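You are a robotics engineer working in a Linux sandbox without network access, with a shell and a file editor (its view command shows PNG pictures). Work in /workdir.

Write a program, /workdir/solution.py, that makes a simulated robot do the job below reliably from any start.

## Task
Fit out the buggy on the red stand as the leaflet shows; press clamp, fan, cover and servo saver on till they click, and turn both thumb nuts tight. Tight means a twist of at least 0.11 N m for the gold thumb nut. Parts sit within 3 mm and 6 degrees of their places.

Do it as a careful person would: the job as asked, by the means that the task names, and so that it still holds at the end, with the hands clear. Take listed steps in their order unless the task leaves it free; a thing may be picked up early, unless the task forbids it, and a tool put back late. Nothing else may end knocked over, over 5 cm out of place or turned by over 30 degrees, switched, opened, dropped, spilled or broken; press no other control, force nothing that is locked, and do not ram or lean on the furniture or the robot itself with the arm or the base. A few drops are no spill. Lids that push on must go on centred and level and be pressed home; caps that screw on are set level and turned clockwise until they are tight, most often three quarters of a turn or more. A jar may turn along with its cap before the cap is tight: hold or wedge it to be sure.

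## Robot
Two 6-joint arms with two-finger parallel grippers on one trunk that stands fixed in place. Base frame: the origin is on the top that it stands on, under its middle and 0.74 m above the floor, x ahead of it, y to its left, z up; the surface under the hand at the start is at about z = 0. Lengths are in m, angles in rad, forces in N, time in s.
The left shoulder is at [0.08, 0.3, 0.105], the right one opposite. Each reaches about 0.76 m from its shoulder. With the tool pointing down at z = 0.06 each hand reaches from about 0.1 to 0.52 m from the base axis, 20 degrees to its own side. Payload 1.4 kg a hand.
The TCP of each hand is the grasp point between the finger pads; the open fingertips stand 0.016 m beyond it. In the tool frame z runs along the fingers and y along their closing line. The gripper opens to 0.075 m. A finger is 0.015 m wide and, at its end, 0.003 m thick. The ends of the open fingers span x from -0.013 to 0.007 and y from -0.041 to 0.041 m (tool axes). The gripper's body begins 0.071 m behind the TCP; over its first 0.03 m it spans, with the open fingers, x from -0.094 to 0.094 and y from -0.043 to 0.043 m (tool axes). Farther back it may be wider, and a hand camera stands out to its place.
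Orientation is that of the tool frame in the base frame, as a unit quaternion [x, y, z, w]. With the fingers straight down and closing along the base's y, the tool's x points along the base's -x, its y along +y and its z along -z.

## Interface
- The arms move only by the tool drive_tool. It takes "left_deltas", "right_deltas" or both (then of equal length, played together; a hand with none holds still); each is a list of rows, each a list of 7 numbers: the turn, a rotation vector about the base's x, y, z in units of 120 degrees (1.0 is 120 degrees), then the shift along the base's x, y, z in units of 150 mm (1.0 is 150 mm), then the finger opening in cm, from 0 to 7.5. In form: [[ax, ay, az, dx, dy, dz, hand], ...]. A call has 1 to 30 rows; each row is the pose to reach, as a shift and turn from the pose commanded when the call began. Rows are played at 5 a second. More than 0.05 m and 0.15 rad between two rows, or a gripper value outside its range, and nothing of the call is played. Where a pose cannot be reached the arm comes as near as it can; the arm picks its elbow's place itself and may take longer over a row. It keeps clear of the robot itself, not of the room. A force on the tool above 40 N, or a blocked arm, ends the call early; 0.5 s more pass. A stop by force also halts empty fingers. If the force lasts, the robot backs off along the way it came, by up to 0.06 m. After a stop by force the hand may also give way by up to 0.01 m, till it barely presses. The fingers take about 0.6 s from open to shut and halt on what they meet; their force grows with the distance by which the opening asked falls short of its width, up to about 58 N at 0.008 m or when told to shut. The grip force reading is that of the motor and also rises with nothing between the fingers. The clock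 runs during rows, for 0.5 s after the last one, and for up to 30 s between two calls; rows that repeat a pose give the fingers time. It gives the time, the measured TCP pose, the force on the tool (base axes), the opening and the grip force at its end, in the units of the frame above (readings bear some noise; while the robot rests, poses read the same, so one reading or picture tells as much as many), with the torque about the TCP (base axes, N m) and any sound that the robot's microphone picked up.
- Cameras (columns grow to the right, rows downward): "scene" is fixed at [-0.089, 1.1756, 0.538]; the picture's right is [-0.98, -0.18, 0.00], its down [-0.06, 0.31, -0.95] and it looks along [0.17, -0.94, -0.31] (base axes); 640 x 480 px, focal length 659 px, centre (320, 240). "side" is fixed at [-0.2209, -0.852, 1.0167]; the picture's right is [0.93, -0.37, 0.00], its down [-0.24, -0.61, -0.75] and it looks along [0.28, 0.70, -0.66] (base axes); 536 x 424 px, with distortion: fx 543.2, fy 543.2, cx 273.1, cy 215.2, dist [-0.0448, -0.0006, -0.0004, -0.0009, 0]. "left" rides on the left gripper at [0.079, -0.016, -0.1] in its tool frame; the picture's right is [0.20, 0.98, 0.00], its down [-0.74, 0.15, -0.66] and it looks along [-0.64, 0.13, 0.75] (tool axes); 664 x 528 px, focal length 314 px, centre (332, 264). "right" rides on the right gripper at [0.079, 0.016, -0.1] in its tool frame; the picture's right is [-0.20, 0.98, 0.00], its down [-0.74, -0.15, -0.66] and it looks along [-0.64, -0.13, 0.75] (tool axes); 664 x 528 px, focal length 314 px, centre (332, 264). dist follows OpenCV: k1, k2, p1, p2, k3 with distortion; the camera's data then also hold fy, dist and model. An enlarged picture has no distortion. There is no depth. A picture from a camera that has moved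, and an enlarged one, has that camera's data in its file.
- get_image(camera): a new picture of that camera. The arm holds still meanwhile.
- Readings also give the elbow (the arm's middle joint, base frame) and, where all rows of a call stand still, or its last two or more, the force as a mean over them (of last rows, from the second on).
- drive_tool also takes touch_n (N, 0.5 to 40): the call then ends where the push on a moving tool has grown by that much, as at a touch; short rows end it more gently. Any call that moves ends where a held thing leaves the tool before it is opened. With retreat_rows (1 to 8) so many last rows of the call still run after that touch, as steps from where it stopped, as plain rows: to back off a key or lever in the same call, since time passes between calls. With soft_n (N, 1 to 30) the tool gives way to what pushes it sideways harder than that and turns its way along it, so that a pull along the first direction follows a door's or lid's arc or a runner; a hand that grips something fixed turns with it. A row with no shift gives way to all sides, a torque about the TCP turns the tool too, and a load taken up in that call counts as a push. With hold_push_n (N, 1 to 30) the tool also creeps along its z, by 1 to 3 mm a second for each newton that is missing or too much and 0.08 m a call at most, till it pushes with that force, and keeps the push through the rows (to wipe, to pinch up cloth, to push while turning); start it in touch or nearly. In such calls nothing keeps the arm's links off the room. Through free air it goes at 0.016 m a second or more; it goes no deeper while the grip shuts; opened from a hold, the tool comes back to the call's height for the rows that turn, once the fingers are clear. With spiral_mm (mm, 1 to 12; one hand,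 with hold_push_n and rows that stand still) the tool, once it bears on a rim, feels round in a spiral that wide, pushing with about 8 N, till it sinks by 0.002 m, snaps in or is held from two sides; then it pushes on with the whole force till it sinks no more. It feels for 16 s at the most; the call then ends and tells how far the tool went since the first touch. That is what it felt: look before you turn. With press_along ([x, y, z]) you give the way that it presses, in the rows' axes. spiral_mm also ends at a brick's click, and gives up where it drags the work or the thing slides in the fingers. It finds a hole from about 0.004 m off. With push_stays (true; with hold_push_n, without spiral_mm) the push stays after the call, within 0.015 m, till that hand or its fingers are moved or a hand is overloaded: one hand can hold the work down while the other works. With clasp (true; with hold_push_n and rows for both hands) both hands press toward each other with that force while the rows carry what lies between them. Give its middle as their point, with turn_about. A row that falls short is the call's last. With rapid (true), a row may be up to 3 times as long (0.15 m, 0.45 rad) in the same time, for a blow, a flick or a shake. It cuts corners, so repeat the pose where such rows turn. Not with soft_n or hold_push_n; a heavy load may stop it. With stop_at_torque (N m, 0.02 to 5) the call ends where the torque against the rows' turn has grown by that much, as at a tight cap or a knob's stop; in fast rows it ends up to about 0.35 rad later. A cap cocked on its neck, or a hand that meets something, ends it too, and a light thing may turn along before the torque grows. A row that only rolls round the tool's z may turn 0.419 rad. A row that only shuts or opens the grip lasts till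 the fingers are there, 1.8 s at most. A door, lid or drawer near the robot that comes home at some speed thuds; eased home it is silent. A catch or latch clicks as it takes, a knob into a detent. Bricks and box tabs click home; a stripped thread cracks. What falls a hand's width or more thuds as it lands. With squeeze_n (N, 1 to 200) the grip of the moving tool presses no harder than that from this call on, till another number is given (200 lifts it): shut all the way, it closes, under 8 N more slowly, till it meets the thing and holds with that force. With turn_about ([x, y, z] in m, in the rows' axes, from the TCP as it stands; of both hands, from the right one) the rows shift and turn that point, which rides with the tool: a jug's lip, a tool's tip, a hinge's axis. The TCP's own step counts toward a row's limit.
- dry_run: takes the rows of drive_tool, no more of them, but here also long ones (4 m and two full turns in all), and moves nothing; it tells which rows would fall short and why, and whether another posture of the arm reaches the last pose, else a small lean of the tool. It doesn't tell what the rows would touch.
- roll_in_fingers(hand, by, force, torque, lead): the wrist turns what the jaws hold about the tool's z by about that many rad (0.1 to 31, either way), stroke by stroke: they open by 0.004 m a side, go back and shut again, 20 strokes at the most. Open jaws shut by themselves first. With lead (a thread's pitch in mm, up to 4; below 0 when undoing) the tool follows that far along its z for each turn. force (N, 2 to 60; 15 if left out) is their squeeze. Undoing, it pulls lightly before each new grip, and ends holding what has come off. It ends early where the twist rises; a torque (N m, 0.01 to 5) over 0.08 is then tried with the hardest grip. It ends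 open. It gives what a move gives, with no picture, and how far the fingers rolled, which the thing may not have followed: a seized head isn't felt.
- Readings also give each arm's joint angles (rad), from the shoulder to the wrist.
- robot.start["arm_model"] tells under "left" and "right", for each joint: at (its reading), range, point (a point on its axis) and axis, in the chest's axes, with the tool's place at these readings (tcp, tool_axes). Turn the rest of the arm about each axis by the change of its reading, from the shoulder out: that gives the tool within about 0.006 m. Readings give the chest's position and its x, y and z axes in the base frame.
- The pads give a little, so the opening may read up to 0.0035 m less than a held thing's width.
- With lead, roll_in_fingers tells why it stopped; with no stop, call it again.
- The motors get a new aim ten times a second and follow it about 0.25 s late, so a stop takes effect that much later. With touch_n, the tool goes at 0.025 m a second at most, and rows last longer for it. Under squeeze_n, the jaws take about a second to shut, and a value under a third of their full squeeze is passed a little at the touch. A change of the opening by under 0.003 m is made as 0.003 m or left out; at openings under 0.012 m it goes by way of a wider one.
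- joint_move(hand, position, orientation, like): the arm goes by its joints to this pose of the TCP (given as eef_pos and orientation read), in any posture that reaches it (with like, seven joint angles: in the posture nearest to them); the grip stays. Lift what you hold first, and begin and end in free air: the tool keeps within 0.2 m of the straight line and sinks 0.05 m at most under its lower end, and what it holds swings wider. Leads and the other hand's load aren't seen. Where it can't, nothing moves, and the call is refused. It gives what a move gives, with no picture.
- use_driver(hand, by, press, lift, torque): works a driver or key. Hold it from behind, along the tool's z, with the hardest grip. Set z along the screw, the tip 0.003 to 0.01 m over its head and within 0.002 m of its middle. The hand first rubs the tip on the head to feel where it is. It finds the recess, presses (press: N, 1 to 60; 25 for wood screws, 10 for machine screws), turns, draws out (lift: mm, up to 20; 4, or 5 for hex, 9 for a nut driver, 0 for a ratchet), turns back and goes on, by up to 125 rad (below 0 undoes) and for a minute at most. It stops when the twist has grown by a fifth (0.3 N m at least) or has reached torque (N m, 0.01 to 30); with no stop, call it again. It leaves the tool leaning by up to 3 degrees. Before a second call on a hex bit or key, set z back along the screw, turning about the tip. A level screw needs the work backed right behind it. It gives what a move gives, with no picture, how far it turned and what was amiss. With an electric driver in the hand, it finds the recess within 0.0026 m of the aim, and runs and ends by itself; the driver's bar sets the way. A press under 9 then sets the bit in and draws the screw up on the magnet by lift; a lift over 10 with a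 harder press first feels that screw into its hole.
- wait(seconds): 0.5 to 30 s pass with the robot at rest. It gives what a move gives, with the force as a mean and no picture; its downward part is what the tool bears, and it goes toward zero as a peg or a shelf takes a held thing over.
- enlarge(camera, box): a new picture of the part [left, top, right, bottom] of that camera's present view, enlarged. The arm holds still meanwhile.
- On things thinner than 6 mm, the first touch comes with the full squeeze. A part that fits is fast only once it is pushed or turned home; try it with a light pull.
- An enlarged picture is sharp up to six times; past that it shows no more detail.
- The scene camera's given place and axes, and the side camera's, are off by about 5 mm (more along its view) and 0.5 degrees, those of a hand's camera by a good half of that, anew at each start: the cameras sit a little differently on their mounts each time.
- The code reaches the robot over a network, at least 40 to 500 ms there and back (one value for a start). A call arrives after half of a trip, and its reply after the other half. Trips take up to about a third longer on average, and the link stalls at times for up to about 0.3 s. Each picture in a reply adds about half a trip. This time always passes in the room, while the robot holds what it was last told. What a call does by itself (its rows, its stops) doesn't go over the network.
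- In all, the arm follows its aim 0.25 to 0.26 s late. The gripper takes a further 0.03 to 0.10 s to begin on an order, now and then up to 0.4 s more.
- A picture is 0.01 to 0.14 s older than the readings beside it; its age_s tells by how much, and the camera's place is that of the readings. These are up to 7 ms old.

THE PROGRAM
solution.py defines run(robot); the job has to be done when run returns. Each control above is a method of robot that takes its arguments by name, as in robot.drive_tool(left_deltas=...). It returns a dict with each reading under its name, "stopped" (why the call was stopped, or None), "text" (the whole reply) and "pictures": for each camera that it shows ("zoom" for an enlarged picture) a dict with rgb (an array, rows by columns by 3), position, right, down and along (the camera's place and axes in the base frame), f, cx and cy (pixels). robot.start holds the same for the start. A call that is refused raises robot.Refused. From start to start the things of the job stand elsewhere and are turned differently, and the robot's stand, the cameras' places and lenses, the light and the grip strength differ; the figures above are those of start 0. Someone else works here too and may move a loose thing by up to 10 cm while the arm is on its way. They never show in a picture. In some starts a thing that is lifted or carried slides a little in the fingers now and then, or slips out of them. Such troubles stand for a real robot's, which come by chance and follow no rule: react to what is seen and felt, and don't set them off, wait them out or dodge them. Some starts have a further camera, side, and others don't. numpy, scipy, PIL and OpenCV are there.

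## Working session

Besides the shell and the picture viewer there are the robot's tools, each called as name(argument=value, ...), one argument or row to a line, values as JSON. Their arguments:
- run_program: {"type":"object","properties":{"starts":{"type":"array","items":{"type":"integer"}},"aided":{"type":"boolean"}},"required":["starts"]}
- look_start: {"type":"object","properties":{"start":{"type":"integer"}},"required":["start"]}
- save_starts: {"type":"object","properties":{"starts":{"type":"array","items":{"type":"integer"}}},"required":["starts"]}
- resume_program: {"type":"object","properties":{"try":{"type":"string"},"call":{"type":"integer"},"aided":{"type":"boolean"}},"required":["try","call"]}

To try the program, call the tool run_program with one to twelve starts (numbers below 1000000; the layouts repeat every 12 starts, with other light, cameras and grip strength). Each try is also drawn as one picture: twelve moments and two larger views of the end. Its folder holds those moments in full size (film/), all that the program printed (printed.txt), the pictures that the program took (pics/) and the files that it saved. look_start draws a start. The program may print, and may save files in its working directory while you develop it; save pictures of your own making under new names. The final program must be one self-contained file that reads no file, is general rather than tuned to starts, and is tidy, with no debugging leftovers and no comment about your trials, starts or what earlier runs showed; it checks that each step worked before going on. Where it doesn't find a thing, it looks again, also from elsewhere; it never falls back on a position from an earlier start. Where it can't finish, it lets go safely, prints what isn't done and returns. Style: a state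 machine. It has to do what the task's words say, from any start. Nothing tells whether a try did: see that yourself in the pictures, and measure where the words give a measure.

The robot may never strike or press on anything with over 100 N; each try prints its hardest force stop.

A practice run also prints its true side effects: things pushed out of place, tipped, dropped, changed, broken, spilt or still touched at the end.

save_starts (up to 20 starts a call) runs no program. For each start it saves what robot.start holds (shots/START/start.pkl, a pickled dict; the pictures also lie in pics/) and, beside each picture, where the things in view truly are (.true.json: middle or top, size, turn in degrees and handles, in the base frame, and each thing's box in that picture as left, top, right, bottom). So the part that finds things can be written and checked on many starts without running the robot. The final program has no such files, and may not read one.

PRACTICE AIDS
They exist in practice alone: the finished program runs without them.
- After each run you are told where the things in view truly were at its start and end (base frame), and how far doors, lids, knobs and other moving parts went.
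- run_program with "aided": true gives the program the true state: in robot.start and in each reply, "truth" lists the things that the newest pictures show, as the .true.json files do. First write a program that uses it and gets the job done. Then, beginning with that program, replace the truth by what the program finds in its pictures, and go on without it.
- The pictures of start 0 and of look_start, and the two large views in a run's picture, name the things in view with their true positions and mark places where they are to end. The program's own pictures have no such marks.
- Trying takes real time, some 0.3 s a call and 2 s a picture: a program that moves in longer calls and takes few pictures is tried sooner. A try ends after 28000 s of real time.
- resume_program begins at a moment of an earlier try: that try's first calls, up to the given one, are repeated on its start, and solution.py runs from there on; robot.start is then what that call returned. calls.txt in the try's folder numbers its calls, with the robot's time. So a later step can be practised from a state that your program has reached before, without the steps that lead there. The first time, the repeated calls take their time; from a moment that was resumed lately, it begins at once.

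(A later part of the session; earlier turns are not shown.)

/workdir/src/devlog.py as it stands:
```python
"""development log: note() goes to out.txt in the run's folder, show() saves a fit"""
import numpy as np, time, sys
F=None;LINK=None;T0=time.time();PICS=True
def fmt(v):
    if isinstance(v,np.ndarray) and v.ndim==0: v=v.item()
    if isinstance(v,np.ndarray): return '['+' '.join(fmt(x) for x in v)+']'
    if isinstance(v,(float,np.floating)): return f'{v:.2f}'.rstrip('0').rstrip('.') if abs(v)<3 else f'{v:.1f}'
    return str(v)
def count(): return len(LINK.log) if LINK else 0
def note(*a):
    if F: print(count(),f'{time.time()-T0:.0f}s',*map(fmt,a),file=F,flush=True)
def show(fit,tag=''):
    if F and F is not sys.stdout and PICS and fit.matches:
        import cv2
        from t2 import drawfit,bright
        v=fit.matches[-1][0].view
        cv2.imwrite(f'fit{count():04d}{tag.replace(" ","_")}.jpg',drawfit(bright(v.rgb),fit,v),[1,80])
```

```bash
cd /workdir && cat src/s9_handling.py && cat src/s11_job.py
```

```text
from s8_sighting import *  # DEV
from devtruth import versus, nut_truth  # DEV

# ----------------------------------------------------------------------------------------------------------------------
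# Handwork
# ----------------------------------------------------------------------------------------------------------------------
NUT_TWIST = 0.13     # N m; the stop goes by what the twist has beyond the joints' friction
NUT_SQUEEZE = 40     # N; with this grip the fingers slip on the knurl before the thread can strip


class Lost(Trouble):
    """A part is not where it was believed to be."""


class Hand:
    """What an arm does with parts."""

    def __init__(self, bench, arm):
        self.bench, self.arm = bench, arm

    @property
    def where(self):
        """The pose of the part in the hand."""
        return self.arm.tool() @ self.arm.held

    def go(self, tool, gap=None):
        self.bench.travel(self.arm, self.arm.solve(tool)[0], gap)

    def carry(self, poses, step=0.012, force=None, point=None):
        """Leads the part through some poses; at the last one it bears with a force on a point given in its own frame."""
        point = apply(poses[-1], np.zeros(3) if point is None else point)
        self.arm.glide([where @ inv(self.arm.held) for where in poses], step, None, force, point)

    def hover(self, where, tolerance=0.0006):
        self.carry([where])
        self.arm.settle(where @ inv(self.arm.held), tolerance)

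    # Taking and leaving

    def take(self, part, hold):
        arm, kind = self.arm, part.kind
        self.go(shifted(hold.tool, hold.open_way[-1]), hold.gap)
        part.where = hold.where
        sight = arm.look([zoom_on(arm, corners_round(kind, part.where))])
        fit = fit_part(self.bench, sight, part, [0.006, 0.006, 0.001, 0.006, 0.006, 0.1], 0.05)
        if fit.score < 0.3:
            raise Lost(f'the {kind.name} is not where it was')
        part.where = sight.camera @ fit.where
        versus(part, part.where)  # DEV
        tool = part.where @ hold.grasp
        near = shifted(tool, unit(hold.open_way[0]) * min(0.01, norm(hold.open_way[0])))
        arm.glide([shifted(tool, offset) for offset in hold.open_way[::-1]] + [near])
        arm.settle(near, 0.001, 2)
        arm.glide([tool], 0.003)
        arm.settle(tool, 0.001, 2)
        miss = (inv(tool) @ arm.tool())[:3, 3]
        arm.set_grip(0)
        note('grip', miss * 1000, arm.gap * 1000, hold.width * 1000, arm.reading('gripper_force'), arm.reading('force'))  # DEV
        if abs(arm.gap + 0.0007 - hold.width) > 0.003:
            self.leave(hold.gap, hold.open_way)
            raise Lost(f'the fingers did not close on the {kind.name} as they should')
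        arm.load, arm.held = part, shifted(inv(hold.grasp), -miss * (1, 0, 1))
        tool = arm.tool()
        arm.glide([shifted(tool, offset) for offset in hold.loaded_way], 0.008)
        note('lifted', arm.gap * 1000, arm.reading('force'), (arm.tool() - tool)[:3, 3] * 1000 - hold.loaded_way[-1] * 1000)  # DEV

    def check_load(self, sight=None):
        arm = self.arm
        fit = fit_load(self.bench, sight or arm.look([zoom_on(arm, corners_round(arm.load.kind, self.where))]))
        if fit.score > 0.4:
            arm.held = arm.mount @ fit.where

    def leave(self, gap, way):
        """Opens the fingers and draws the hand back."""
        arm = self.arm
        arm.load = None
        arm.glide([arm.tool()])
        arm.set_grip(gap)
        tool = arm.tool()
        arm.glide([shifted(tool, offset) for offset in way], 0.008)

    def land(self, where, beyond=0.004):
        """Lowers the part to a pose and some way beyond; tells how far above that pose it comes to rest."""
        self.hover(shifted(where, Z * 0.003))
        self.carry([shifted(where, -Z * beyond)], 0.0015)
        return (self.where - where)[2, 3]

    def put_down(self, hold):
        arm, part = self.arm, self.arm.load
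        self.go(shifted(hold.tool, hold.loaded_way[-1]))
        self.check_load()
        self.carry([shifted(hold.where, offset) for offset in hold.loaded_way[::-1]])
        height = self.land(hold.where)
        part.where = resting(part.kind, self.where)
        note('put down', height * 1000, arm.reading('force'))  # DEV
        self.leave(hold.gap, hold.open_way)

    # Seating

    def sight_seat(self, seat):
        """Looks at the part in the hand and at its seat; gives the seat as the arm has it."""
        arm, kind = self.arm, self.arm.load.kind
        sight = arm.look([None, zoom_on(arm, np.vstack([corners_round(kind, where) for where in (seat, self.where)]))])
        self.check_load(sight)
        world = fit_buggy(self.bench, sight)
        if world is None:
            raise Trouble('the buggy is not where it was')
        arm.load.where = sight.tool @ arm.held
        versus(arm.load, arm.load.where)  # DEV
        for base in self.bench.parts:
            if base.kind.name == kind.base:
                fit = fit_part(self.bench, sight, base, [0.0005, 0.0005, 0.0003, 0.005, 0.005, 0.015])
                base.where = sight.camera @ fit.where if fit.score > 0.5 else base.where
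                versus(base, base.where)  # DEV
                seat = base.where @ inv(base.seat) @ seat
        return world @ seat

    def approach(self, hold):
        """Brings the part over its seat; gives the seat as the arm has it."""
        kind = self.arm.load.kind
        self.go(shifted(hold.tool, hold.loaded_way[-1]))
        self.check_load()
        self.carry([shifted(hold.where, offset) for offset in hold.loaded_way[:0:-1] + [Z * (kind.entry + 0.007)]])
        seat = self.sight_seat(hold.where)
        self.hover(shifted(seat, Z * (kind.entry + 0.004)), 0.001)
        return seat

    def seat(self, hold):
        """Puts the part in its place and makes it fast; the fingers stay on it."""
        kind = self.arm.load.kind
        way_in = {MOTOR: self.lay_in, CLAMP: self.clip_on, SAVER: self.slip_on, STRAP: self.strap_on, NUT: self.slip_on}
        seat = self.approach(hold)
        for _ in range(3):
            clicks = self.arm.link.clicks
            if way_in.get(kind, self.slide_in)(seat) and (kind.button is None or self.press(clicks)) or not self.comes_off():
                return
            self.carry([shifted(self.where, Z * 0.003), shifted(seat, Z * (kind.entry + 0.007))], 0.004)
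            seat = self.sight_seat(hold.where)
        raise Trouble(f'the {kind.name} does not go into its place')

    def lay_in(self, seat):
        height = self.land(shifted(seat, Z * MOTOR.rim), MOTOR.rim - MOTOR.drop + 0.001) + MOTOR.rim
        note('laid', *self.off(seat))  # DEV
        return height < MOTOR.drop + 0.003

    def clip_on(self, seat):
        height = self.land(shifted(seat, Z * CLAMP.rim), 0.006)
        note('laid', *self.off(seat))  # DEV
        return height < 0.003

    def slip_on(self, seat):
        """Taps the part on its studs, each time where its holes are the most likely to meet them, till it sinks."""
        kind = self.arm.load.kind
        guesses = np.random.default_rng(0).normal(size=(400, 3)) * (0.0013, 0.0013, 0.004 * (kind is STRAP))
        chances, bias = np.ones(len(guesses)), np.zeros(3)

        def nearness(a, b):
            return np.exp(-(norm((a - b) * (1, 1, 0.08 * (kind is STRAP))) / 0.0011) ** 2)

        for _ in range(14):
            aim = guesses[(nearness(guesses[:, None], guesses) @ chances).argmax()] - bias
            rim = seat @ flat(*aim[:2], kind.rim, aim[2])
            above = shifted(rim, Z * 0.003)
            self.carry([shifted(self.where, Z * max(0, (above - self.where)[2, 3])), above, rim], 0.0015)
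            here = inv(seat) @ self.where
            self.carry([seat @ flat(*here[:2, 3], kind.rim - 0.001, yaw_of(here))] * 2, 0.002, -Z * 3.5)
            here = inv(seat) @ self.where
            tried = np.r_[here[:2, 3], yaw_of(here)]
            note('hop', (aim + bias) * 1000, *self.off(seat))  # DEV
            if here[2, 3] < kind.rim - 0.001:
                self.carry([seat @ flat(*tried[:2], max(kind.rim - 0.005, 0), tried[2])] * 2, 0.002, -Z * 4)
                note('sunk', *self.off(seat))  # DEV
                if (self.where - seat)[2, 3] < max(kind.rim - 0.0032, 0.0015):
                    return True
            chances *= 1 - 0.75 * nearness(guesses, tried)
            bias += 0.35 * (tried - aim - bias)
        return False

    def strap_on(self, seat):
        if not self.slip_on(seat):
            return False
        here = inv(seat) @ self.where
        self.carry([seat @ flat(*here[:2, 3], 0, yaw_of(here))], 0.0015, -Z * 4)
        note('down', *self.off(seat))  # DEV
        return (self.where - seat)[2, 3] < 0.003

    def off(self, seat):  # DEV
        return np.r_[(self.where - seat)[:3, 3] * 1000, turn_of((self.where @ inv(seat))[:3, :3]) / DEG], self.arm.reading('force')  # DEV

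    def slide_in(self, seat):
        """Sets the part on the rim of its tray, dips one corner into it, slides that home and brings the rest down."""
        kind, over = self.arm.load.kind, self.arm.load.kind.corner[0] < 0
        way = np.r_[np.sign(inv(seat)[:2, :3] @ self.arm.tool()[:3, 0] + 0.01 * np.array([1, -1])), 0]
        low = np.r_[kind.corner, 0] * way
        onward = seat[:3, :3] @ way
        start = shifted(seat, Z * kind.rim - onward * 0.0024)
        rim = self.land(start)
        note('rim', *self.off(seat))  # DEV
        angles = np.clip(0.003 / (2 * np.abs(kind.corner)), 2.5 * DEG, 6 * DEG) * np.sign(low[:2])
        dip = pose(turn([-angles[1], angles[0], 0]))
        self.carry([shifted(start, Z * rim) @ dip], 0.003, -Z * 3, low)
        note('dip', *self.off(seat))  # DEV
        home = shifted(seat, onward * 0.0007 + Z * rim)
        self.carry([shifted(home, Z * kind.rim) @ dip], 0.001, onward * 1.8 - Z * 2, low)
        note('slid', *self.off(seat))  # DEV
        self.carry([shifted(home, Z * (kind.rim - 0.002)), home], 0.002, onward * 1.8 - Z * 4)
        note('level', *self.off(seat))  # DEV
        self.carry([shifted(seat, Z * rim)], 0.001, -Z * 4)
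        note('down', *self.off(seat))  # DEV
        return kind.button is not None or (self.where - seat)[2, 3] - rim < 0.4 * kind.rim

    def press(self, clicks):
        """Pushes the part straight down, harder and harder; tells whether it has clicked."""
        where, button, link = self.where, self.arm.load.kind.button, self.arm.link
        for force in range(9, 50, 6):
            if link.clicks > clicks or self.arm.reading('force')[2] > 31:
                break
            self.carry([where] * 2, 0.001, -Z * force, button * (1, 1, 0))
            note('press', force, *self.off(where))  # DEV
        self.carry([where] * 2, 0.001)
        return link.clicks > clicks

    def comes_off(self):
        """Tries the part with a pull that is too light to lift the buggy."""
        where = self.where
        self.carry([shifted(where, Z * 0.005)], 0.002)
        note('pull', *self.off(where))  # DEV
        if (self.where - where)[2, 3] > 0.002:
            return True
        self.carry([where], 0.002)
        return False

    # Tightening

    def tighten(self, arc):
        """Turns a nut stroke by stroke, till the twist has ended two strokes on end."""
        arm, stops = self.arm, 0
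        self.go(shifted(arc[0], Z * 0.035), NUT_GAP)
        world = fit_buggy(self.bench, arm.look([None, FAR_HALF]))
        arc = arc if world is None else world @ arc
        arm.glide([arc[0]], 0.008)
        for stroke in range(450 // len(arc)):
            arm.settle(arc[0], 0.001, 2)
            starting = stroke * len(arc) < 50
            arm.set_grip(0, 12 if starting else NUT_SQUEEZE)
            if abs(arm.gap - 0.019) > 0.003:
                raise Lost('the thumb nut is not on its stud')
            stops = stops + 1 if self.meets_twist(arc, 2 * starting) else 0
            reached = apart(arc, arm.tool())[1].argmin()
            note('stroke', stroke, stops, reached, arm.reading('wrist_torque'), nut_truth(arc))  # DEV
            arm.set_grip(NUT_GAP)
            if stops == 2:
                break
            arm.follow(arm.solve(arc[reached::-1])[0])
        arm.glide([shifted(arm.tool(), Z * 0.04)], 0.008)
        return stops == 2

    def meets_twist(self, arc, push):
        way = self.arm.solve(arc[1:])[0]
        try:
            self.arm.follow(way, push=self.arm.bearing(way[len(way) // 2], -Z * push), stop_at_torque=NUT_TWIST)
        except Stopped as stop:
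            if 'torque' not in str(stop):
                raise
            return True
        return False
from s10_finder import *  # DEV
import devlog  # DEV

# ----------------------------------------------------------------------------------------------------------------------
# The job, as a state machine: each state is a method that returns the next one
# ----------------------------------------------------------------------------------------------------------------------
STEPS = [(kind, seat) for kind in KIT for seat in kind.seats]
MOST_SETBACKS = 8


class Job:
    def __init__(self, link):
        self.bench = Bench({hand: Arm(link, hand) for hand in HANDS})
        self.step, self.setbacks = 0, 0
        self.finder, self.rounds = None, 0
        self.part, self.hand, self.holds = None, None, None

    def run(self, state=None):
        state = state or self.locate
        while state:
            try:
                state = self.entering(state)  # DEV
                state = state and state()
            except Trouble as trouble:
                note('TROUBLE', trouble)  # DEV
                self.setbacks += 1
                state = self.recover if self.setbacks <= MOST_SETBACKS else self.give_up

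    def entering(self, state):  # DEV
        return state  # DEV

    def options(self, where, seated=False):
        return [Options(self.bench.planned_space(arm, self.part), self.part.kind, where, seated)
                for arm in self.bench.arms.values()]

    # Getting to know the bench

    def locate(self):
        """Finds the buggy, and by it where each hand truly is."""
        bench = self.bench
        bench.table = Table(np.eye(4))
        first, buggy = find_buggy(bench)
        for arm in bench.arms.values():
            arm.origin = inv(buggy)
        bench.table, bench.buggy = Table(inv(buggy)), [(BUGGY, np.eye(4))]
        sights = list(calibrate(bench, first, 5))
        bench.other(first).origin, bench.table = first.base, Table(first.base)
        note('base off', step_of(devlog.LINK.chassis @ first.base) * 1000)  # DEV
        self.finder = Finder(bench)
        for sight in itertools.chain(sights, calibrate(bench, bench.other(first), 5)):
            self.finder.keep(sight)
        bench.table.account_for(BUGGY, np.eye(4), 0.02)
        return self.survey

    def survey(self):
        """Looks all over the table."""
        for _ in range(16):
            if not self.finder.explore(60):
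                break
        self.finder.trim()
        return self.search

    def search(self):
        """Follows up what the pictures suggest, and takes more of them while parts are missing."""
        self.finder.follow_up(max(0.35 - 0.04 * self.rounds, 0.15), 1 + self.rounds // 2, max(0.36 - 0.04 * self.rounds, 0.18))
        note('missing', [kind.name for kind in self.finder.missing()])  # DEV
        if not self.finder.missing():
            self.rounds = 0
            return self.choose
        self.rounds += 1
        if self.rounds > 10:
            return self.give_up
        for _ in range(3):
            self.finder.explore(0, 1 + 0.8 * self.rounds)
        return self.search

    # Fitting the parts

    def choose(self):
        if self.step == len(STEPS):
            return self.finish
        kind, seat = STEPS[self.step]
        loose = [part for part in self.bench.parts if part.kind is kind and part.seat is None]
        if not loose:
            return self.search
        self.part = loose[0]
        move = next_move(self.bench, self.part, self.options(self.part.where), self.options(seat, True))
        if move is None:
            raise Trouble(f'there is no way to take the {kind.name}')
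        *self.holds, self.direct = move
        first, last = self.holds  # DEV
        note('MOVE', kind.name, first.arm.hand, first.cost, np.arccos(min(1, -first.tool[2, 2])) / DEG, '>', last.cost, np.arccos(min(1, -last.tool[2, 2])) / DEG, self.direct or last.where[:2, 3] * 1000, 'tip', apply(first.grasp, TIP) * 1000, 'w', first.width * 1000)  # DEV
        self.hand = Hand(self.bench, self.holds[0].arm)
        return self.take

    def take(self):
        self.hand.take(self.part, self.holds[0])
        return self.seat if self.direct else self.stage

    def stage(self):
        self.hand.put_down(self.holds[1])
        return self.choose

    def seat(self):
        self.hand.seat(self.holds[1])
        return self.release

    def release(self):
        hold = self.holds[1]
        self.part.where = hold.where
        self.hand.leave(hold.gap, hold.open_way)
        return self.tighten if self.part.kind is NUT else self.check

    def tighten(self):
        arcs = {arm: turning_arc(self.bench.planned_space(arm, self.part), self.part.where) for arm in self.bench.arms.values()}
        arm = max(arcs, key=lambda arm: len(arcs[arm]) + 8 * (arm is self.hand.arm))
        self.hand = Hand(self.bench, arm)
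        if len(arcs[arm]) < 5 or not self.hand.tighten(arcs[arm]):
            raise Trouble('the thumb nut does not get tight')
        return self.check

    def check(self):
        arm, part = self.hand.arm, self.part
        sight = arm.look([None, zoom_on(arm, corners_round(part.kind, part.where, 0.02))])
        fit_buggy(self.bench, sight)
        fit = fit_part(self.bench, sight, part, [0.002] * 3 + [0.03] * 3)
        part.seat, part.where = part.where, sight.camera @ fit.where
        versus(part, part.where)  # DEV
        self.step, self.setbacks = self.step + 1, 0
        return self.choose

    def recover(self):
        arm = self.hand.arm
        if arm.load and arm.gap > self.holds[0].width - 0.004:
            self.hand.carry([shifted(self.hand.where, Z * 0.03)])
            return self.seat if self.direct else self.stage
        arm.load = None
        arm.glide([shifted(arm.tool(), Z * 0.02)])
        self.bench.parts.remove(self.part)
        return self.search

    def give_up(self):
        return None

    def finish(self):
        return None
```

```bash
cd /workdir && cat src/s6_arm.py && cat src/s8_sighting.py && cat dev/r.py dev/g1.py dev/g6.py dev/both.sh; wc -l src/*.py
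```

```text
from s5_planning import *  # DEV

# ----------------------------------------------------------------------------------------------------------------------
# An arm: its true kinematics, learnt from pictures of the buggy, its motion and its camera
# ----------------------------------------------------------------------------------------------------------------------
OPEN = 0.075
LINK_WEIGHTS = ((1, 12.2, (0, 0, 0.132)), (2, 8.3, (-0.054, 0, 0.122)), (3, 4.5, (0, 0, 0.055)), (4, 3.4, (0, 0, 0)),
                (5, 5.4, (0.005, 0, 0.07)))
JOINT_LAG = np.array([0.004, 0.014, 0.007, 0.007, 0.010, 0.005])
JOINT_STIFFNESS = np.array([80, 80, 80, 10, 10, 10])
JOINT_LEVERS = np.array([0.35, 0.35, 0.3, 0.25, 0.18, 0.06])
JOINT_PLAY = np.array([0.002, 0.002, 0.002, 0.003, 0.003, 0.004])
ERROR_SPREAD = np.r_[0.025, 0.025, 0.01, 0.006, 0.008, 0.02,        # the arm's foot: shift and turn
                     0.001, 0.012, 0.012, 0.06, 0.06, 0.06,         # the joints' zeros
                     0.001, 0.002, 0.003, 0.008, 0.008, 0.005,      # the joints' give, rad per N m
                     0.0015, 0.0015, 0.0015, 0.005, 0.005, 0.001]   # the hand on the wrist: shift and turn


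class Trouble(Exception):
    """A step did not go as it should."""


class Stopped(Trouble):
    """The robot has ended a move early."""


class Link:
    """The connection to the robot, with its latest readings."""

    def __init__(self, robot):
        self.robot, self.state, self.clicks = robot, robot.start, 0

    def call(self, name, **arguments):
        try:
            reply = getattr(self.robot, name)(**arguments)
        except self.robot.Refused as refusal:
            raise Trouble(f'{name} was refused: {refusal}') from None
        self.clicks += any(sound in str(reply.get('heard')) for sound in ('click', 'snap'))
        if 'left_eef_pos' in reply:
            self.state = reply
        return reply


def camera_of(picture):
    return pose(squared_up(np.array([picture[k] for k in ('right', 'down', 'along')]).T), picture['position'])


def gravity_torques(frames):
    moment, weight, torques = 0, 0, []
    for k, mass, centre in reversed(LINK_WEIGHTS):
        moment, weight = moment + mass * apply(frames[k], centre), weight + mass
        lever, axis = moment - weight * frames[k][..., :3, 3], frames[k][..., :3, JOINT_AXES[k]]
        torques.append(lever[..., 0] * axis[..., 1] - lever[..., 1] * axis[..., 0])
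    return np.stack([0 * torques[0]] + torques[::-1], -1)


class Sight:
    """Pictures taken from one posture, and where the camera then stood."""

    def __init__(self, arm, views, q):
        self.arm, self.views, self.q, self.gap = arm, views, q, arm.gap
        self.camera = arm.tool(q) @ arm.mount
        self.located = False

    @property
    def tool(self):
        return self.camera @ inv(self.arm.mount)

    @property
    def hand(self):
        return hand_shape(round(self.gap / MM)), inv(self.arm.mount)

    def seen(self, things):
        """(shape, pose) pairs as the camera has them, and the hand."""
        return [(shape, inv(self.camera) @ where) for shape, where in things] + [self.hand]


class Arm:
    def __init__(self, link, hand):
        self.link, self.hand = link, hand
        self.origin, self.errors = np.eye(4), np.zeros(len(ERROR_SPREAD))
        self.covariance, self.fixes = np.diag(ERROR_SPREAD ** 2), []
        self.mount = camera_mount(hand)
        self.stated_mount = inv(forward(hand, self.q)) @ camera_of(link.state['pictures'][hand])
        self.commanded, self.grip, self.load, self.held = self.q, OPEN, None, None
        self.sag, self.push = np.zeros(6), np.zeros(6)

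    def reading(self, name):
        return np.array(self.link.state[f'{self.hand}_{name}'], float)

    @property
    def q(self):
        """The joint readings, refined by the finer reading of the tool's place."""
        a, s = self.reading('joint angles'), -SIDE[self.hand]
        q = np.array([s * a[0], a[1], a[3], a[4], s * (a[5] - np.pi / 2), s * a[6]])
        slopes = jacobian(self.hand, q)[:3]
        miss = self.reading('eef_pos') - forward(self.hand, q)[:3, 3]
        return q + slopes.T @ np.linalg.solve(slopes @ slopes.T + 0.02 * np.eye(3), miss)

    @property
    def gap(self):
        return float(self.reading('opening'))

    @property
    def base(self):
        return self.origin @ nudge(self.errors[:6])

    # Kinematics

    def bend(self, q, errors):
        """How far the true joint angles lie from their readings."""
        return errors[6:12] + errors[12:18] * gravity_torques(link_frames(self.hand, q + errors[6:12]))

    def frames(self, q, errors=None):
        errors = self.errors if errors is None else errors
        base = self.origin @ nudge(errors[:6])
        frames = [base @ frame for frame in link_frames(self.hand, q + self.bend(q, errors))]
        return frames[:-1] + [frames[-1] @ nudge(errors[18:])]

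    def tool(self, q=None):
        return self.frames(self.q if q is None else q)[-1]

    def solve(self, tools):
        """The joint readings at which the tool truly has these poses, and their distance from the limits."""
        true, margin = inverse(self.hand, inv(self.base) @ tools @ inv(nudge(self.errors[18:])))
        q = true - self.errors[6:12]
        for _ in range(2):
            q = true - self.bend(q, self.errors)
        return q, np.minimum(margin, np.minimum(q - LOWER, UPPER - q).min(-1))

    def misses(self, q, buggy, errors):
        """By what step the buggy, seen at these poses in the camera, lies off the world's origin."""
        return step_of(self.frames(q, errors)[-1] @ self.mount @ buggy)

    def slopes(self, q, buggy):
        here = self.misses(q, buggy, self.errors)
        steps = np.eye(len(self.errors)) * 1e-5
        return here, np.stack([(self.misses(q, buggy, self.errors + step) - here) / 1e-5 for step in steps], -1)

    @staticmethod
    def scatter(slopes):
        """The covariance that the play in the joints leaves."""
        play = slopes[..., 6:12] * JOINT_PLAY
        return play @ np.swapaxes(play, -1, -2) + np.diag(np.square([0.0003] * 3 + [0.001] * 3))

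    def doubt(self, sight):
        """The covariance of the world's pose in a sight."""
        slopes = self.slopes(sight.q, inv(sight.camera))[1]
        return slopes @ self.covariance @ slopes.T + self.scatter(slopes)

    def learn(self, q, fit):
        """Adds one sighting of the buggy and fits the arm's errors to all of them."""
        self.fixes.append((q, fit.where, fit.information))
        postures, seen, information = map(np.array, zip(*self.fixes))
        for _ in range(3):
            miss, slopes = self.slopes(postures, seen)
            weight = np.linalg.solve(np.eye(6) + information @ self.scatter(slopes), information)
            if len(self.fixes) > 4:
                weight /= 1 + np.einsum('ni,nij,nj->n', miss, weight, miss)[:, None, None] / 40
            weighted = np.swapaxes(slopes, 1, 2) @ weight
            self.covariance = np.linalg.inv((weighted @ slopes).sum(0) + np.diag(ERROR_SPREAD ** -2.0))
            self.errors -= self.covariance @ (np.einsum('nij,nj->i', weighted, miss) + self.errors / ERROR_SPREAD ** 2)

    # Motion

    def rows(self, commands, grip=None, **options):
        """Plays joint commands, one to a row."""
        self.grip = self.grip if grip is None else grip
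        commands = np.clip(commands, LOWER, UPPER)
        for first in range(0, len(commands), 30):
            start, tools = forward(self.hand, self.commanded), forward(self.hand, commands[first:first + 30])
            turns = turn_of(tools[:, :3, :3] @ start[:3, :3].T) / (120 * DEG)
            shifts = (tools[:, :3, 3] - start[:3, 3]) / 0.15
            rows = np.c_[turns, shifts, np.full(len(tools), np.clip(self.grip, 0, OPEN) * 100)]
            reply = self.link.call('drive_tool', **{f'{self.hand}_deltas': rows.tolist()}, **options)
            self.commanded = commands[first + len(tools) - 1]
            if reply['stopped']:
                self.relax()
                raise Stopped(f'the {self.hand} arm stopped: {reply["stopped"]}')

    def relax(self):
        """Commands the posture that the arm is in, which takes all force off it."""
        self.commanded, self.push = self.q, np.zeros(6)
        tool = forward(self.hand, self.commanded)
        self.link.call('joint_move', hand=self.hand, position=tool[:3, 3].tolist(),
                       orientation=Rotation.from_matrix(tool[:3, :3]).as_quat().tolist(),
                       like=self.reading('joint angles').tolist())

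    def play(self, commands, grip=None, **options):
        """Plays commands with as many rows between them as a row's limits ask for."""
        rows = [self.commanded]
        for q in np.clip(commands, LOWER, UPPER):
            for count in itertools.count(1):
                way = np.linspace(rows[-1], q, count + 1)
                tools = forward(self.hand, way)
                distance, angle = apart(tools[:-1], tools[1:])
                if distance.max() < 0.045 and angle.max() < 0.14:
                    break
            rows += list(way[1:])
        self.rows(rows[1:], grip, **options)

    def follow(self, way, grip=None, push=0, **options):
        """Moves through postures, leading each joint by as much as its friction makes it trail."""
        lead, commands = np.clip(self.commanded - self.q - self.offset(self.q) - self.push, -JOINT_LAG, JOINT_LAG), []
        for a, b in zip([self.q, *way], way):
            lead = np.clip(lead + 4 * (b - a), -JOINT_LAG, JOINT_LAG)
            commands.append(b + 0.9 * lead + self.offset(b))
        pushes, self.push = np.linspace(self.push, push + np.zeros(6), len(way) + 1)[1:], push + np.zeros(6)
        self.play(commands + pushes, grip, **options)

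    def glide(self, tools, step=0.012, grip=None, force=None, point=None):
        """Moves the tool on straight lines through some poses, by `step` a row, and builds up a force at a point."""
        way = []
        for a, b in zip([self.tool(), *tools], tools):
            distance, angle = apart(a, b)
            way += list(between(a, b, np.linspace(0, 1, int(max(distance, 0.15 * angle) / step) + 2)[1:]))
        way = self.solve(np.array(way))[0]
        self.follow(way, grip, 0 if force is None else self.bearing(way[-1], force, point))

    def settle(self, tool, tolerance, tries=3):
        """Works the joints through their friction till the tool has a pose; its height may be twice as far off."""
        goal = self.solve(tool)[0]
        for _ in range(tries):
            q, here = self.q, self.tool()
            if norm((here - tool)[:3, 3] * (1, 1, 0.5)) < tolerance and apart(here, tool)[1] < 15 * tolerance:
                return
            sign, off = np.sign(goal - q), np.abs(goal - q) * JOINT_LEVERS > 0.0003
            first = np.where(off, q + self.offset(q) + 0.6 * sign * JOINT_LAG, self.commanded)
            last = np.where(off, goal + self.offset(q) + 0.85 * sign * JOINT_LAG, self.commanded)
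            self.play(np.linspace(first, last, 3))
            moved = (self.q - q) * sign > 0.001
            self.sag = self.sag + off * np.where(moved, 0.4 * (goal - self.q), 0.0015 * sign)

    def bearing(self, q, force, point=None):
        """How far the joints' commands have to lie beyond a posture for the tool to bear on a point with a force."""
        lever = np.zeros(3) if point is None else point - self.tool(q)[:3, 3]
        return np.r_[force, np.cross(lever, force)] @ jacobian(self.hand, q + self.errors[6:12]) / JOINT_STIFFNESS

    def offset(self, q):
        """What is added to a command to bear the load, and for the sag that has been found in this posture."""
        return self.sag + (self.bearing(q, Z * self.load.kind.weight) if self.load else 0)

    def set_grip(self, gap, squeeze=200):
        self.rows([self.commanded] * 2, gap, squeeze_n=squeeze)

    # Pictures

    def picture(self, box=None):
        if box is None:
            return self.link.call('get_image', camera=self.hand)['pictures'][self.hand]
        return self.link.call('enlarge', camera=self.hand, box=[float(v) for v in box])['pictures']['zoom']

    def look(self, boxes=(None,)):
        pictures = [self.picture(box) for box in boxes]
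        q = inverse(self.hand, camera_of(pictures[0]) @ inv(self.stated_mount))[0]
        return Sight(self, [View(picture) for picture in pictures], q)


LENS = np.array([332, 264, 313.8])


def box_round(points, least=2.0, most=5.0):
    """The box of a hand camera's picture that shows points given in the camera's frame, enlarged within bounds."""
    pixels = points[:, :2] / np.maximum(points[:, 2:], 0.02) * LENS[2] + LENS[:2]
    low, high = pixels.min(0), pixels.max(0)
    half = LENS[:2] / np.clip((2 * LENS[:2] / (high - low + 1)).min(), least, most)
    middle = np.clip((low + high) / 2, half, 2 * LENS[:2] - half)
    return [*(middle - half), *(middle + half)]


def cameras_facing(target, distances, elevations, azimuths, pixel=(332, 115)):
    """Camera poses, in every spin, that show the target at a given pixel."""
    distance, elevation, azimuth, spin = [
        a.ravel() for a in np.meshgrid(distances, elevations, azimuths, np.arange(24) * 15 * DEG)]
    ray = unit(np.r_[pixel - LENS[:2], LENS[2]])
    to_axis = turn(unit(np.cross(ray, Z)) * np.arccos(ray[2]))
    aim = rot(2, azimuth) @ rot(1, -np.pi / 2 - elevation)
    return pose(aim @ rot(2, spin) @ to_axis, target - distance[:, None] * aim[:, :, 2])
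from s7_grasps import *  # DEV

# ----------------------------------------------------------------------------------------------------------------------
# Sightings: of the fingers, of the buggy, and of parts whose place is roughly known
# ----------------------------------------------------------------------------------------------------------------------
FAR_HALF = [166, 0, 498, 264]


def corners_round(kind, where, pad=0.012):
    return apply(where, np.array(list(itertools.product(*zip(kind.shape.low - pad, kind.shape.high + pad)))))


def zoom_on(arm, points, most=4.0):
    return box_round(apply(inv(arm.tool() @ arm.mount), points), 1.3, most)


def fit_mount(sight):
    """Finds how the camera sits on the hand from where the fingers show."""
    arm, shape, guess = sight.arm, sight.hand[0], inv(camera_mount(sight.arm.hand))
    starts = [best_shift(sight.views[0], shape, shifted(guess, Z * depth * MM), reach=20) for depth in range(-9, 10, 3)]
    fits = [Fit(sight.views, shape, guess, [0.004] * 3 + [0.006] * 3, (), (12, 6, 3, 3), start=where)
            for where, _ in sorted(starts, key=lambda start: -start[1])[:3]]
    fit = max(fits, key=lambda fit: fit.score)
    note('mount', arm.hand, fit.score, step_of(inv(guess) @ fit.where) * 1000)  # DEV
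    arm.mount = inv(fit.where)
    sight.camera = arm.tool(sight.q) @ arm.mount
    return fit.score


def fit_buggy(bench, sight):
    """Fits the buggy in a sight and lets the arm learn from it; gives the buggy's pose as the arm believed it, or None."""
    arm, view, guess = sight.arm, sight.views[0], inv(sight.camera)
    others = sight.seen([part.thing for part in bench.parts if part is not arm.load])
    others += [(arm.load.kind.shape, inv(arm.mount) @ arm.held)] if arm.load else []
    starts = [guess]
    if len(arm.fixes) < 3:
        axis = unit(apply(guess, BUGGY.middle))
        shifts = [best_shift(view, BUGGY, pose(turn(axis * k * 2.5 * DEG)) @ guess, others, 60) for k in range(-4, 5)]
        starts = [where for where, _ in sorted(shifts, key=lambda shift: -shift[1])[:3]]
    elif len(arm.fixes) < 8:
        starts = [best_shift(view, BUGGY, guess, others, 24)[0], guess]
    finest = max(view.f for view in sight.views)
    for start in starts:
        fit = Fit(sight.views, BUGGY, guess, arm.doubt(sight) * 9, others, (0.025 * finest, 0.014 * finest, 6, 3.5), start)
        note('buggy', arm.hand, fit.score, fit.points, step_of(sight.camera @ fit.where) * 1000); show(fit, 'b')  # DEV
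        if fit.score > 0.6 and fit.points > 80:
            arm.learn(sight.q, fit)
            sight.camera, sight.located = inv(fit.where), True
            return arm.tool(sight.q) @ arm.mount @ fit.where
    return None


def free_views(bench, arm, targets, distances, elevations, margin, count):
    """Some postures, drawn by chance, in which the arm's camera faces one of the targets and the arm has room."""
    azimuths = np.arange(12) * 30 * DEG + bench.random.random()
    cameras = cameras_facing(np.zeros(3), distances, np.radians(elevations), azimuths)
    cameras = shifted(bench.random.choice(cameras, 4000), bench.random.choice(targets, 4000))
    q, reach = arm.solve(cameras @ inv(arm.mount))
    q, space, found = q[reach > 0.06], bench.planned_space(arm, None), []
    for first in range(0, len(q), 100):
        if len(found) < count:
            found += list(q[first:first + 100][space.all(q[first:first + 100]) > margin])
    return found[:count]


def calibrate(bench, arm, fixes):
    """Shows the arm the buggy from several sides, till it knows where its hand truly is; yields the sights."""
    for _ in range(3 * fixes):
        if len(arm.fixes) >= fixes:
            return
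        if len(arm.fixes) < 2:
            views = free_views(bench, arm, [Z * 0.05], [0.3, 0.33], [50, 65, 80], 0.05, 30)
        else:
            targets = bench.random.uniform((-0.06, -0.1, 0.05), (0.06, 0.1, 0.05), (30, 3))
            views = free_views(bench, arm, targets, [0.2, 0.24, 0.3], [35, 45, 55, 70, 85], 0.035, 30)
        if views:
            known = np.array([q for q, *_ in arm.fixes] or [arm.q])
            sign = 1 if arm.fixes else -1
            bench.travel(arm, max(views, key=lambda q: sign * norm(known - q).min()), OPEN)
            sight = arm.look([None, FAR_HALF])
            if not arm.fixes:
                fit_mount(sight)
            if fit_buggy(bench, sight) is not None:
                yield sight
    raise Trouble(f'the {arm.hand} camera does not make out the buggy')


def fit_part(bench, sight, part, spread, search=0.0):
    """Fits a part near its believed pose; the spread is in the world's axes, the search an angle in the picture."""
    view, shape, guess = sight.views[-1], part.kind.shape, inv(sight.camera) @ part.where
    others = sight.seen([thing for thing in bench.things(part) if thing[0].exact])
    middle, fits = pose(part.where[:3, :3].T, shape.middle), []
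    for yaw in (0, -6, 6, -12, 12) if search and part.kind is not NUT else (0,):
        start = guess @ middle @ flat(0, 0, 0, yaw * DEG) @ inv(middle)
        start = best_shift(view, shape, start, others, view.f * search)[0] if search else start
        fits.append(Fit([view], shape, guess, covariance_in(middle, spread), others, (view.f * 0.015, 8, 5), start))
        if fits[-1].score > 0.8:
            break
    fit = max(fits, key=lambda fit: fit.score)
    note('part', part.kind.name, fit.score, fit.points, (sight.camera @ fit.where - part.where)[:3, 3] * 1000, turn_of((sight.camera @ fit.where @ inv(part.where))[:3, :3]) / DEG); show(fit, 'p')  # DEV
    return fit


def fit_load(bench, sight):
    """Fits the part in the hand. The fingers centre it and square it up along their closing line, but it may have slid."""
    arm, view, shape = sight.arm, sight.views[-1], sight.arm.load.kind.shape
    others = sight.seen([thing for thing in bench.things(arm.load) if thing[0].exact])
    spin, down = 0.1 if arm.load.kind is SAVER else 0.015, unit(-sight.tool[2, :3] * (1, 0, 1))

    def fitted(slide, tilt, looseness):
        held = pose(p=TIP + slide * down) @ pose(rot(1, tilt)) @ pose(p=-TIP) @ arm.held
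        spread = [0.002 * looseness, 0.0004, 0.001 * looseness, 0.012, 0.04 * looseness, spin]
        prior = covariance_in(inv(held) @ pose(p=TIP), spread)
        return Fit([view], shape, inv(arm.mount) @ held, prior, others, (view.f * 0.02, 8, 5))

    fit = fitted(0, 0, 1)
    if fit.score < 0.75:
        tried = [(slide * MM, 0) for slide in (4, 8, 12, 16)] + [(0, tilt * DEG) for tilt in (-25, -12, 12, 25)]
        other = max((fitted(*guess, 2.5) for guess in tried), key=lambda fit: fit.score)
        fit = other if other.score > fit.score + 0.1 else fit
    note('load', arm.load.kind.name, fit.score, fit.points, (arm.mount @ fit.where - arm.held)[:3, 3] * 1000, turn_of((arm.mount @ fit.where @ inv(arm.held))[:3, :3]) / DEG); show(fit, 'l')  # DEV
    return fit
"""experiment runner: logging link, checkpoints, aided survey"""
import zlib,sys,os,pickle,time,copyreg,glob,traceback
sys.path[:0]=['/workdir/src','/workdir/dev']
import devlog
from s10_finder import *
from devtruth import *
from f1 import BB
from x import true_parts
np.set_printoptions(precision=4,suppress=True,linewidth=170)
def kind_named(n): return next(k for k in KIT if k.name==n)
copyreg.pickle(Kind,lambda k:(kind_named,(k.name,)))
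def rebuild(c,d):
    o=c.__new__(c);o.__dict__.update(d);return o
copyreg.pickle(Table,lambda t:(rebuild,(Table,{k:v for k,v in vars(t).items() if k!='clutter'})))
def unzipped(d):
    d=dict(d);d['colours']=np.frombuffer(zlib.decompress(d['colours']),np.int32).reshape(d['size'][::-1]);return rebuild(Record,d)
copyreg.pickle(Record,lambda r:(unzipped,({**vars(r),'colours':zlib.compress(r.colours.tobytes(),1)},)))
copyreg.pickle(type(BUGGY),lambda x:(the_buggy,()))
def the_buggy(): return BUGGY
def start_no(): return int(os.getcwd().split('start')[-1])
def nolink(): return None
class LogLink(Link):
    def __init__(s,robot,n=0):
        super().__init__(robot);s.start=start_no();s.log=[None]*n;s.seen={};s.truth=None;s.chassis=BB(start_no());s.take(robot.start)
        devlog.LINK=s;devlog.F=open('out.txt','w');devlog.T0=time.time()
    def __reduce__(s): return nolink,()
    def take(s,r):
        if r.get('truth'):
            s.truth=r['truth']
            for t in s.truth:
                if kind_of(t): s.seen[t['name'],tuple(t['centre']) if 'gold' in t['name'] else 0]=t
                if t['name']=='buggy chassis': s.chassis=flat(*t['centre'][:2],0,(t['yaw']+90)*DEG)@flat(0,-.009)
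    def call(s,name,**k):
        t=time.time();r=super().call(name,**k);s.take(r)
        s.log.append(dict(n=len(s.log)+1,name=name,args=k,r={a:b for a,b in r.items() if a!='pictures'},dt=time.time()-t))
        if r.get('heard') or r.get('stopped'): note('   HEARD',r.get('heard'),r.get('stopped'))
        if 'out of reach' in r['text']: note('   REACH',r['text'].split('as far as the arm can')[1].split('\n')[0])
        return r
    def save(s): pickle.dump(s.log,open('log.pkl','wb'))
def checkpoint(L,state,tag=''):
    L.call('wait',seconds=.5);pickle.dump(state,open(f'ck{len(L.log)}.pkl','wb'));note('CHECKPOINT',tag)
def restore(robot,path):
    n=int(path.split('ck')[-1]);L=LogLink(robot,n);b=pickle.load(open(glob.glob('/workdir/runs/'+path.replace('/','*/')+'.pkl')[0],'rb'))
    for a in getattr(b,'bench',b).arms.values(): a.link=L
    return L,b
def opts(b,p,where,seated=False): return [Options(b.planned_space(a,p),p.kind,where,seated) for a in b.arms.values()]
def lean(h): return round(np.degrees(np.arccos(min(1,-h.tool[2,2]))))
from s11_job import *
class Aided(Job):
    stop=None;marks=('choose','seat')
    def entering(s,state):
        n=state.__name__
        if n=='give_up' or s.stop and s.stop(s,n): checkpoint(devlog.LINK,(s.__dict__,n),f'{n} {s.step}');return None
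        if n in s.marks and not getattr(s,'resumed',0): checkpoint(devlog.LINK,(s.__dict__,n),f'{n} {s.step}')
        s.resumed=0;return state
def go_on(robot,path=None,stop=None,cls=Aided,step=None):
    """runs the job from a checkpoint ('013/ck45') or from the start"""
    if path:
        n=int(path.split('ck')[-1]);L=LogLink(robot,n);D=pickle.load(open(glob.glob('/workdir/runs/'+path.replace('/','*/')+'.pkl')[0],'rb'))
        if isinstance(D,Bench): job=cls.__new__(cls);job.bench=D;job.step=job.setbacks=0;name='choose'
        else: job=cls.__new__(cls);job.__dict__.update(D[0] if isinstance(D[0],dict) else D[0].__dict__);name=D[1]
        for a in job.bench.arms.values(): a.link=L
        job.resumed=1
        if step is not None: job.step=step
    else: L=LogLink(robot);job=cls(L);name='locate'
    cls.stop=staticmethod(stop) if stop else None
    try: job.run(getattr(job,name))
    except Exception: traceback.print_exc(file=devlog.F)
    finally: L.save()
    return job
"""offline benches: carved table of a run + true parts"""
from ck import *
import json
class Fake:
    def __init__(s,st): s.start=st
HID={0:(.254,-.083),6:(.329,-.023),9:(.285,-.163)}
def truth_of(i):
    T={}
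    for f in glob.glob(f'/workdir/shots/{i}/pics/*.true.json'):
        for t in json.load(open(f))['things']:
            if 'size' in t: T[t['name'],tuple(t['centre'])]=t
    return list(T.values())
CK={0:'24/ck165',1:'37/ck113',2:'30/ck121',3:'30/ck121',4:'28/ck168',5:'29/ck298',6:'30/ck121',7:'31/ck218',8:'30/ck121',9:'24/ck165',10:'34/ck125',11:'35/ck139'}
def bench_of(i):
    f=f'/tmp/table{i}.pkl'
    if not os.path.exists(f): pickle.dump(ck('034_start'+CK[i]).bench.table,open(f,'wb'))
    st=pickle.load(open(f'/workdir/shots/{i}/start.pkl','rb'));L=Link(Fake(st));A={h:Arm(L,h) for h in HANDS}
    for a in A.values(): a.origin=inv(BB(i))
    b=Bench(A);b.buggy=[(BUGGY,np.eye(4))];b.table=pickle.load(open(f,'rb'));b.table.lean_back()
    b.parts=[Part(k,w) for k,w in true_parts(truth_of(i),i)]
    if i in HID and sum(p.kind is NUT for p in b.parts)<2: b.parts.append(Part(NUT,inv(BB(i))@flat(*HID[i])))
    if i==2: b.parts.append(Part(COVER,inv(BB(i))@flat(.362,.132,0,-76*DEG)))
    for p in b.parts: b.table.account_for(*p.thing,.012+.5*p.kind.shape.high[2])
    b.parts.sort(key=lambda p:KIT.index(p.kind));return b
def graspable(b,p): return min(cheapest(o.costs,o.hold)[0] for o in opts(b,p,p.where))
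"""the whole plan offline, with raking"""
from g1 import *
def bring(b,p,plan):
    s=''
    for n in range(4):
        m=plan()
        if m is None: return s+' NO MOVE',None
        s+=f' [{m[0].arm.hand[0]} {m[0].cost:.1f}/{lean(m[0])}>{m[1].cost:.1f}/{lean(m[1])}'+(']' if m[2] else f' at {(m[1].where[:2,3]*1000).round()}]')
        if m[2]: return s,m
        p.where=resting(p.kind,m[1].where)
    return s+' LOOP',None
def free(b,p,strap):
    for n in range(4):
        c=graspable(b,p)
        if c<WORST_HOLD: return True
        t=time.time();s,m=bring(b,strap,lambda:rake_move(b,p,strap,opts(b,strap,strap.where)))
        s=f'  rake {p.kind.name[:7]} {(p.middle[:2]*1000).round()} {c:.1f}'+s
        if not m: print(s,len(strokes(b,p)),f'{time.time()-t:.0f}s');return np.isfinite(c)
        p.where=m[1].end;d=staged_move(b,strap,[(b.planned_space(m[0].arm,strap),m[0])],opts(b,strap,STRAP.seats[0],True))[1]
        print(s,'by',(m[1].shift[:2]*1000).round(),'strap',d and (d[1].where[:2,3]*1000).round(),f'{time.time()-t:.0f}s',flush=True)
        if d: strap.where=d[1].where
if __name__=='__main__':
  for i in eval(sys.argv[1]):
    b=bench_of(i);nuts=0;print('layout',i);strap=next(p for p in b.parts if p.kind is STRAP)
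    for p in b.parts:
        seat=p.kind.seats[nuts if p.kind is NUT else 0];nuts+=p.kind is NUT
        for x in ([x for x in b.parts if x.kind is NUT] if p is strap else [p]): free(b,x,strap)
        if len(sys.argv)>2:
            t=time.time();s,m=bring(b,p,lambda:next_move(b,p,opts(b,p,p.where),opts(b,p,seat,True)))
            if not m or s.count('[')>3 or m[1].cost>6: print('  ',p.kind.name[:7],s,f'{time.time()-t:.0f}s',flush=True)
        p.where=seat
#!/bin/bash
# both.sh script evenlist oddlist [args]
cd /workdir; s=$1; a=$2; b=$3; shift 3
python dev/$s "$a" "$@" > /tmp/a.txt 2>&1 & python dev/$s "$b" "$@" > /tmp/b.txt 2>&1; wait; cat /tmp/a.txt /tmp/b.txt | sed -E 's/\[ +/[/g; s/\. +/ /g; s/\.\]/]/g' | cut -c1-170
    17 src/devlog.py
    31 src/devtruth.py
   260 src/s10_finder.py
   146 src/s11_job.py
   179 src/s1_geometry.py
   191 src/s2_shapes.py
   223 src/s3_models.py
   341 src/s4_vision.py
   141 src/s5_planning.py
   278 src/s6_arm.py
   517 src/s7_grasps.py
   122 src/s8_sighting.py
   266 src/s9_handling.py
  2712 total
```

```bash
cd /workdir && (time dev/both.sh g6.py "range(0,12,2)" "range(1,12,2)") 2>&1 | tail -90
```

```text
layout 0
  rake receive [5 146] inf NO MOVE 56 6s
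  rake thumb n [-16 -128] 12.7 [r 0.7/24>8.3/24] by [-131 -35] strap [-175 65] 31s
layout 2
  rake fan [26 144] inf [r 0.0/0>0.0/0 at [-275 -185]] [l 0.7/24>21.4/24] by [-27 15] strap [-275 -185] 28s
  rake fan [4 157] inf [l 0.7/24>11.4/24] by [30 8] strap [-275 -185] 22s
  rake fan [28 163] 32.1 [l 1.0/12>8.5/12] by [27 15] strap [-150 40] 19s
  rake cover [92 87] inf [l 0.9/12>6.8/12] by [30 -8] strap [150 215] 19s
  rake pack [-21 -167] inf [l 0.0/0>0.1/0 at [150 -10]] [r 0.8/12>11.4/12] by [-136 0] strap [150 15] 39s
layout 4
  rake speed c [-132 168] inf [r 0.0/0>0.0/0 at [-300 -185]] [l 0.8/24>17.5/24] by [8 -30] strap [-300 -185] 10s
  rake speed c [-126 144] inf [l 0.8/24>9.0/24] by [-36 -36] strap [-300 -185] 23s
  rake speed c [-157 112] 8.4 [l 1.4/0>5.5/0] by [51 0] strap [-300 90] 11s
  rake pack [-51 -181] inf [r 1.0/12>5.4/12] by [-76 0] strap [-200 65] 33s
  rake pack [-121 -181] 8.0 [r 0.0/0>3.5/0] by [8 -30] strap [-200 65] 10s
  rake thumb n [-76 122] inf [l 0.8/24>7.7/24] by [-49 13] strap [-200 65] 36s
layout 6
  rake clamp [124 -91] inf [r 0.2/12>6.4/12] by [49 13] strap [-175 -60] 30s
  rake thumb n [-48 106] inf [l 0.2/12>6.3/12] by [-106 0] strap [-175 -60] 22s
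  rake thumb n [9 -118] inf [r 0.8/12>9.7/12] by [-131 -35] strap [-175 -60] 30s
layout 8
  rake motor [117 -157] 13.8 [r 0.2/12>9.7/12] by [30 8] strap [-100 -235] 27s
  rake fan [-201 138] inf NO MOVE 14 2s
layout 10
  rake servo [-124 189] 13.1 [r 0.0/0>0.0/0 at [-225 -160]] [l 0.4/12>9.2/12] by [-38 -66] strap [-175 -110] 9s
layout 1
  rake fan [108 118] 6.3 [l 0.0/0>6.3/0] by [44 25] strap [-150 -285] 19s
layout 3
  rake clamp [286 -191] inf NO MOVE 33 1s
  rake speed c [42 118] inf [r 1.6/18>1.1/18 at [-175 -110]] [l 0.6/12>20.0/12] by [31 0] strap [-175 -110] 29s
  rake speed c [67 118] inf [l 0.0/0>0.1/0 at [25 265]] [l 2.7/36>9.5/36] by [26 -44] strap [25 265] 26s
  rake pack [28 -179] 6.4 [l 0.1/0>0.0/0 at [-175 90]] [r 1.4/24>7.8/24] by [54 -54] strap [-175 90] 44s
layout 5
  rake cover [-129 133] 14.8 [l 0.2/12>4.7/12] by [13 49] strap [0 -260] 10s
  rake pack [48 -122] inf [r 1.4/24>9.8/24] by [-136 0] strap [0 -260] 29s
  rake pack [-82 -122] 8.2 [l 0.8/12>4.3/12] by [-92 53] strap [0 -260] 35s
  rake thumb n [-3 128] inf [l 0.8/12>5.9/12] by [118 68] strap [0 -260] 18s
  rake thumb n [99 111] 9.3 [l 0.2/12>6.7/12] by [8 -30] strap [0 -260] 19s
layout 7
  rake receive [-103 27] inf [l 0.7/0>7.1/0] by [0 31] strap [50 -260] 15s
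  rake receive [-103 52] 7.5 [l 0.7/0>5.9/0] by [-22 -22] strap [50 -260] 18s
  rake servo s [64 -116] inf [l 0.3/12>7.6/12] by [102 -27] strap [50 -260] 25s
layout 9
  rake servo s [-131 157] inf [r 0.0/0>0.0/0 at [-225 -160]] [l 0.7/0>3.0/0] by [-38 -66] strap [-225 -160] 25s
layout 11
  rake speed c [40 -122] inf [r 1.0/24>18.4/24] by [-136 0] strap [100 -285] 51s
  rake thumb n [114 -132] 8.4 [r 0.8/12>3.6/12] by [51 0] strap [100 -285] 40s

real	9m14.808s
user	17m11.516s
sys	0m7.762s
```

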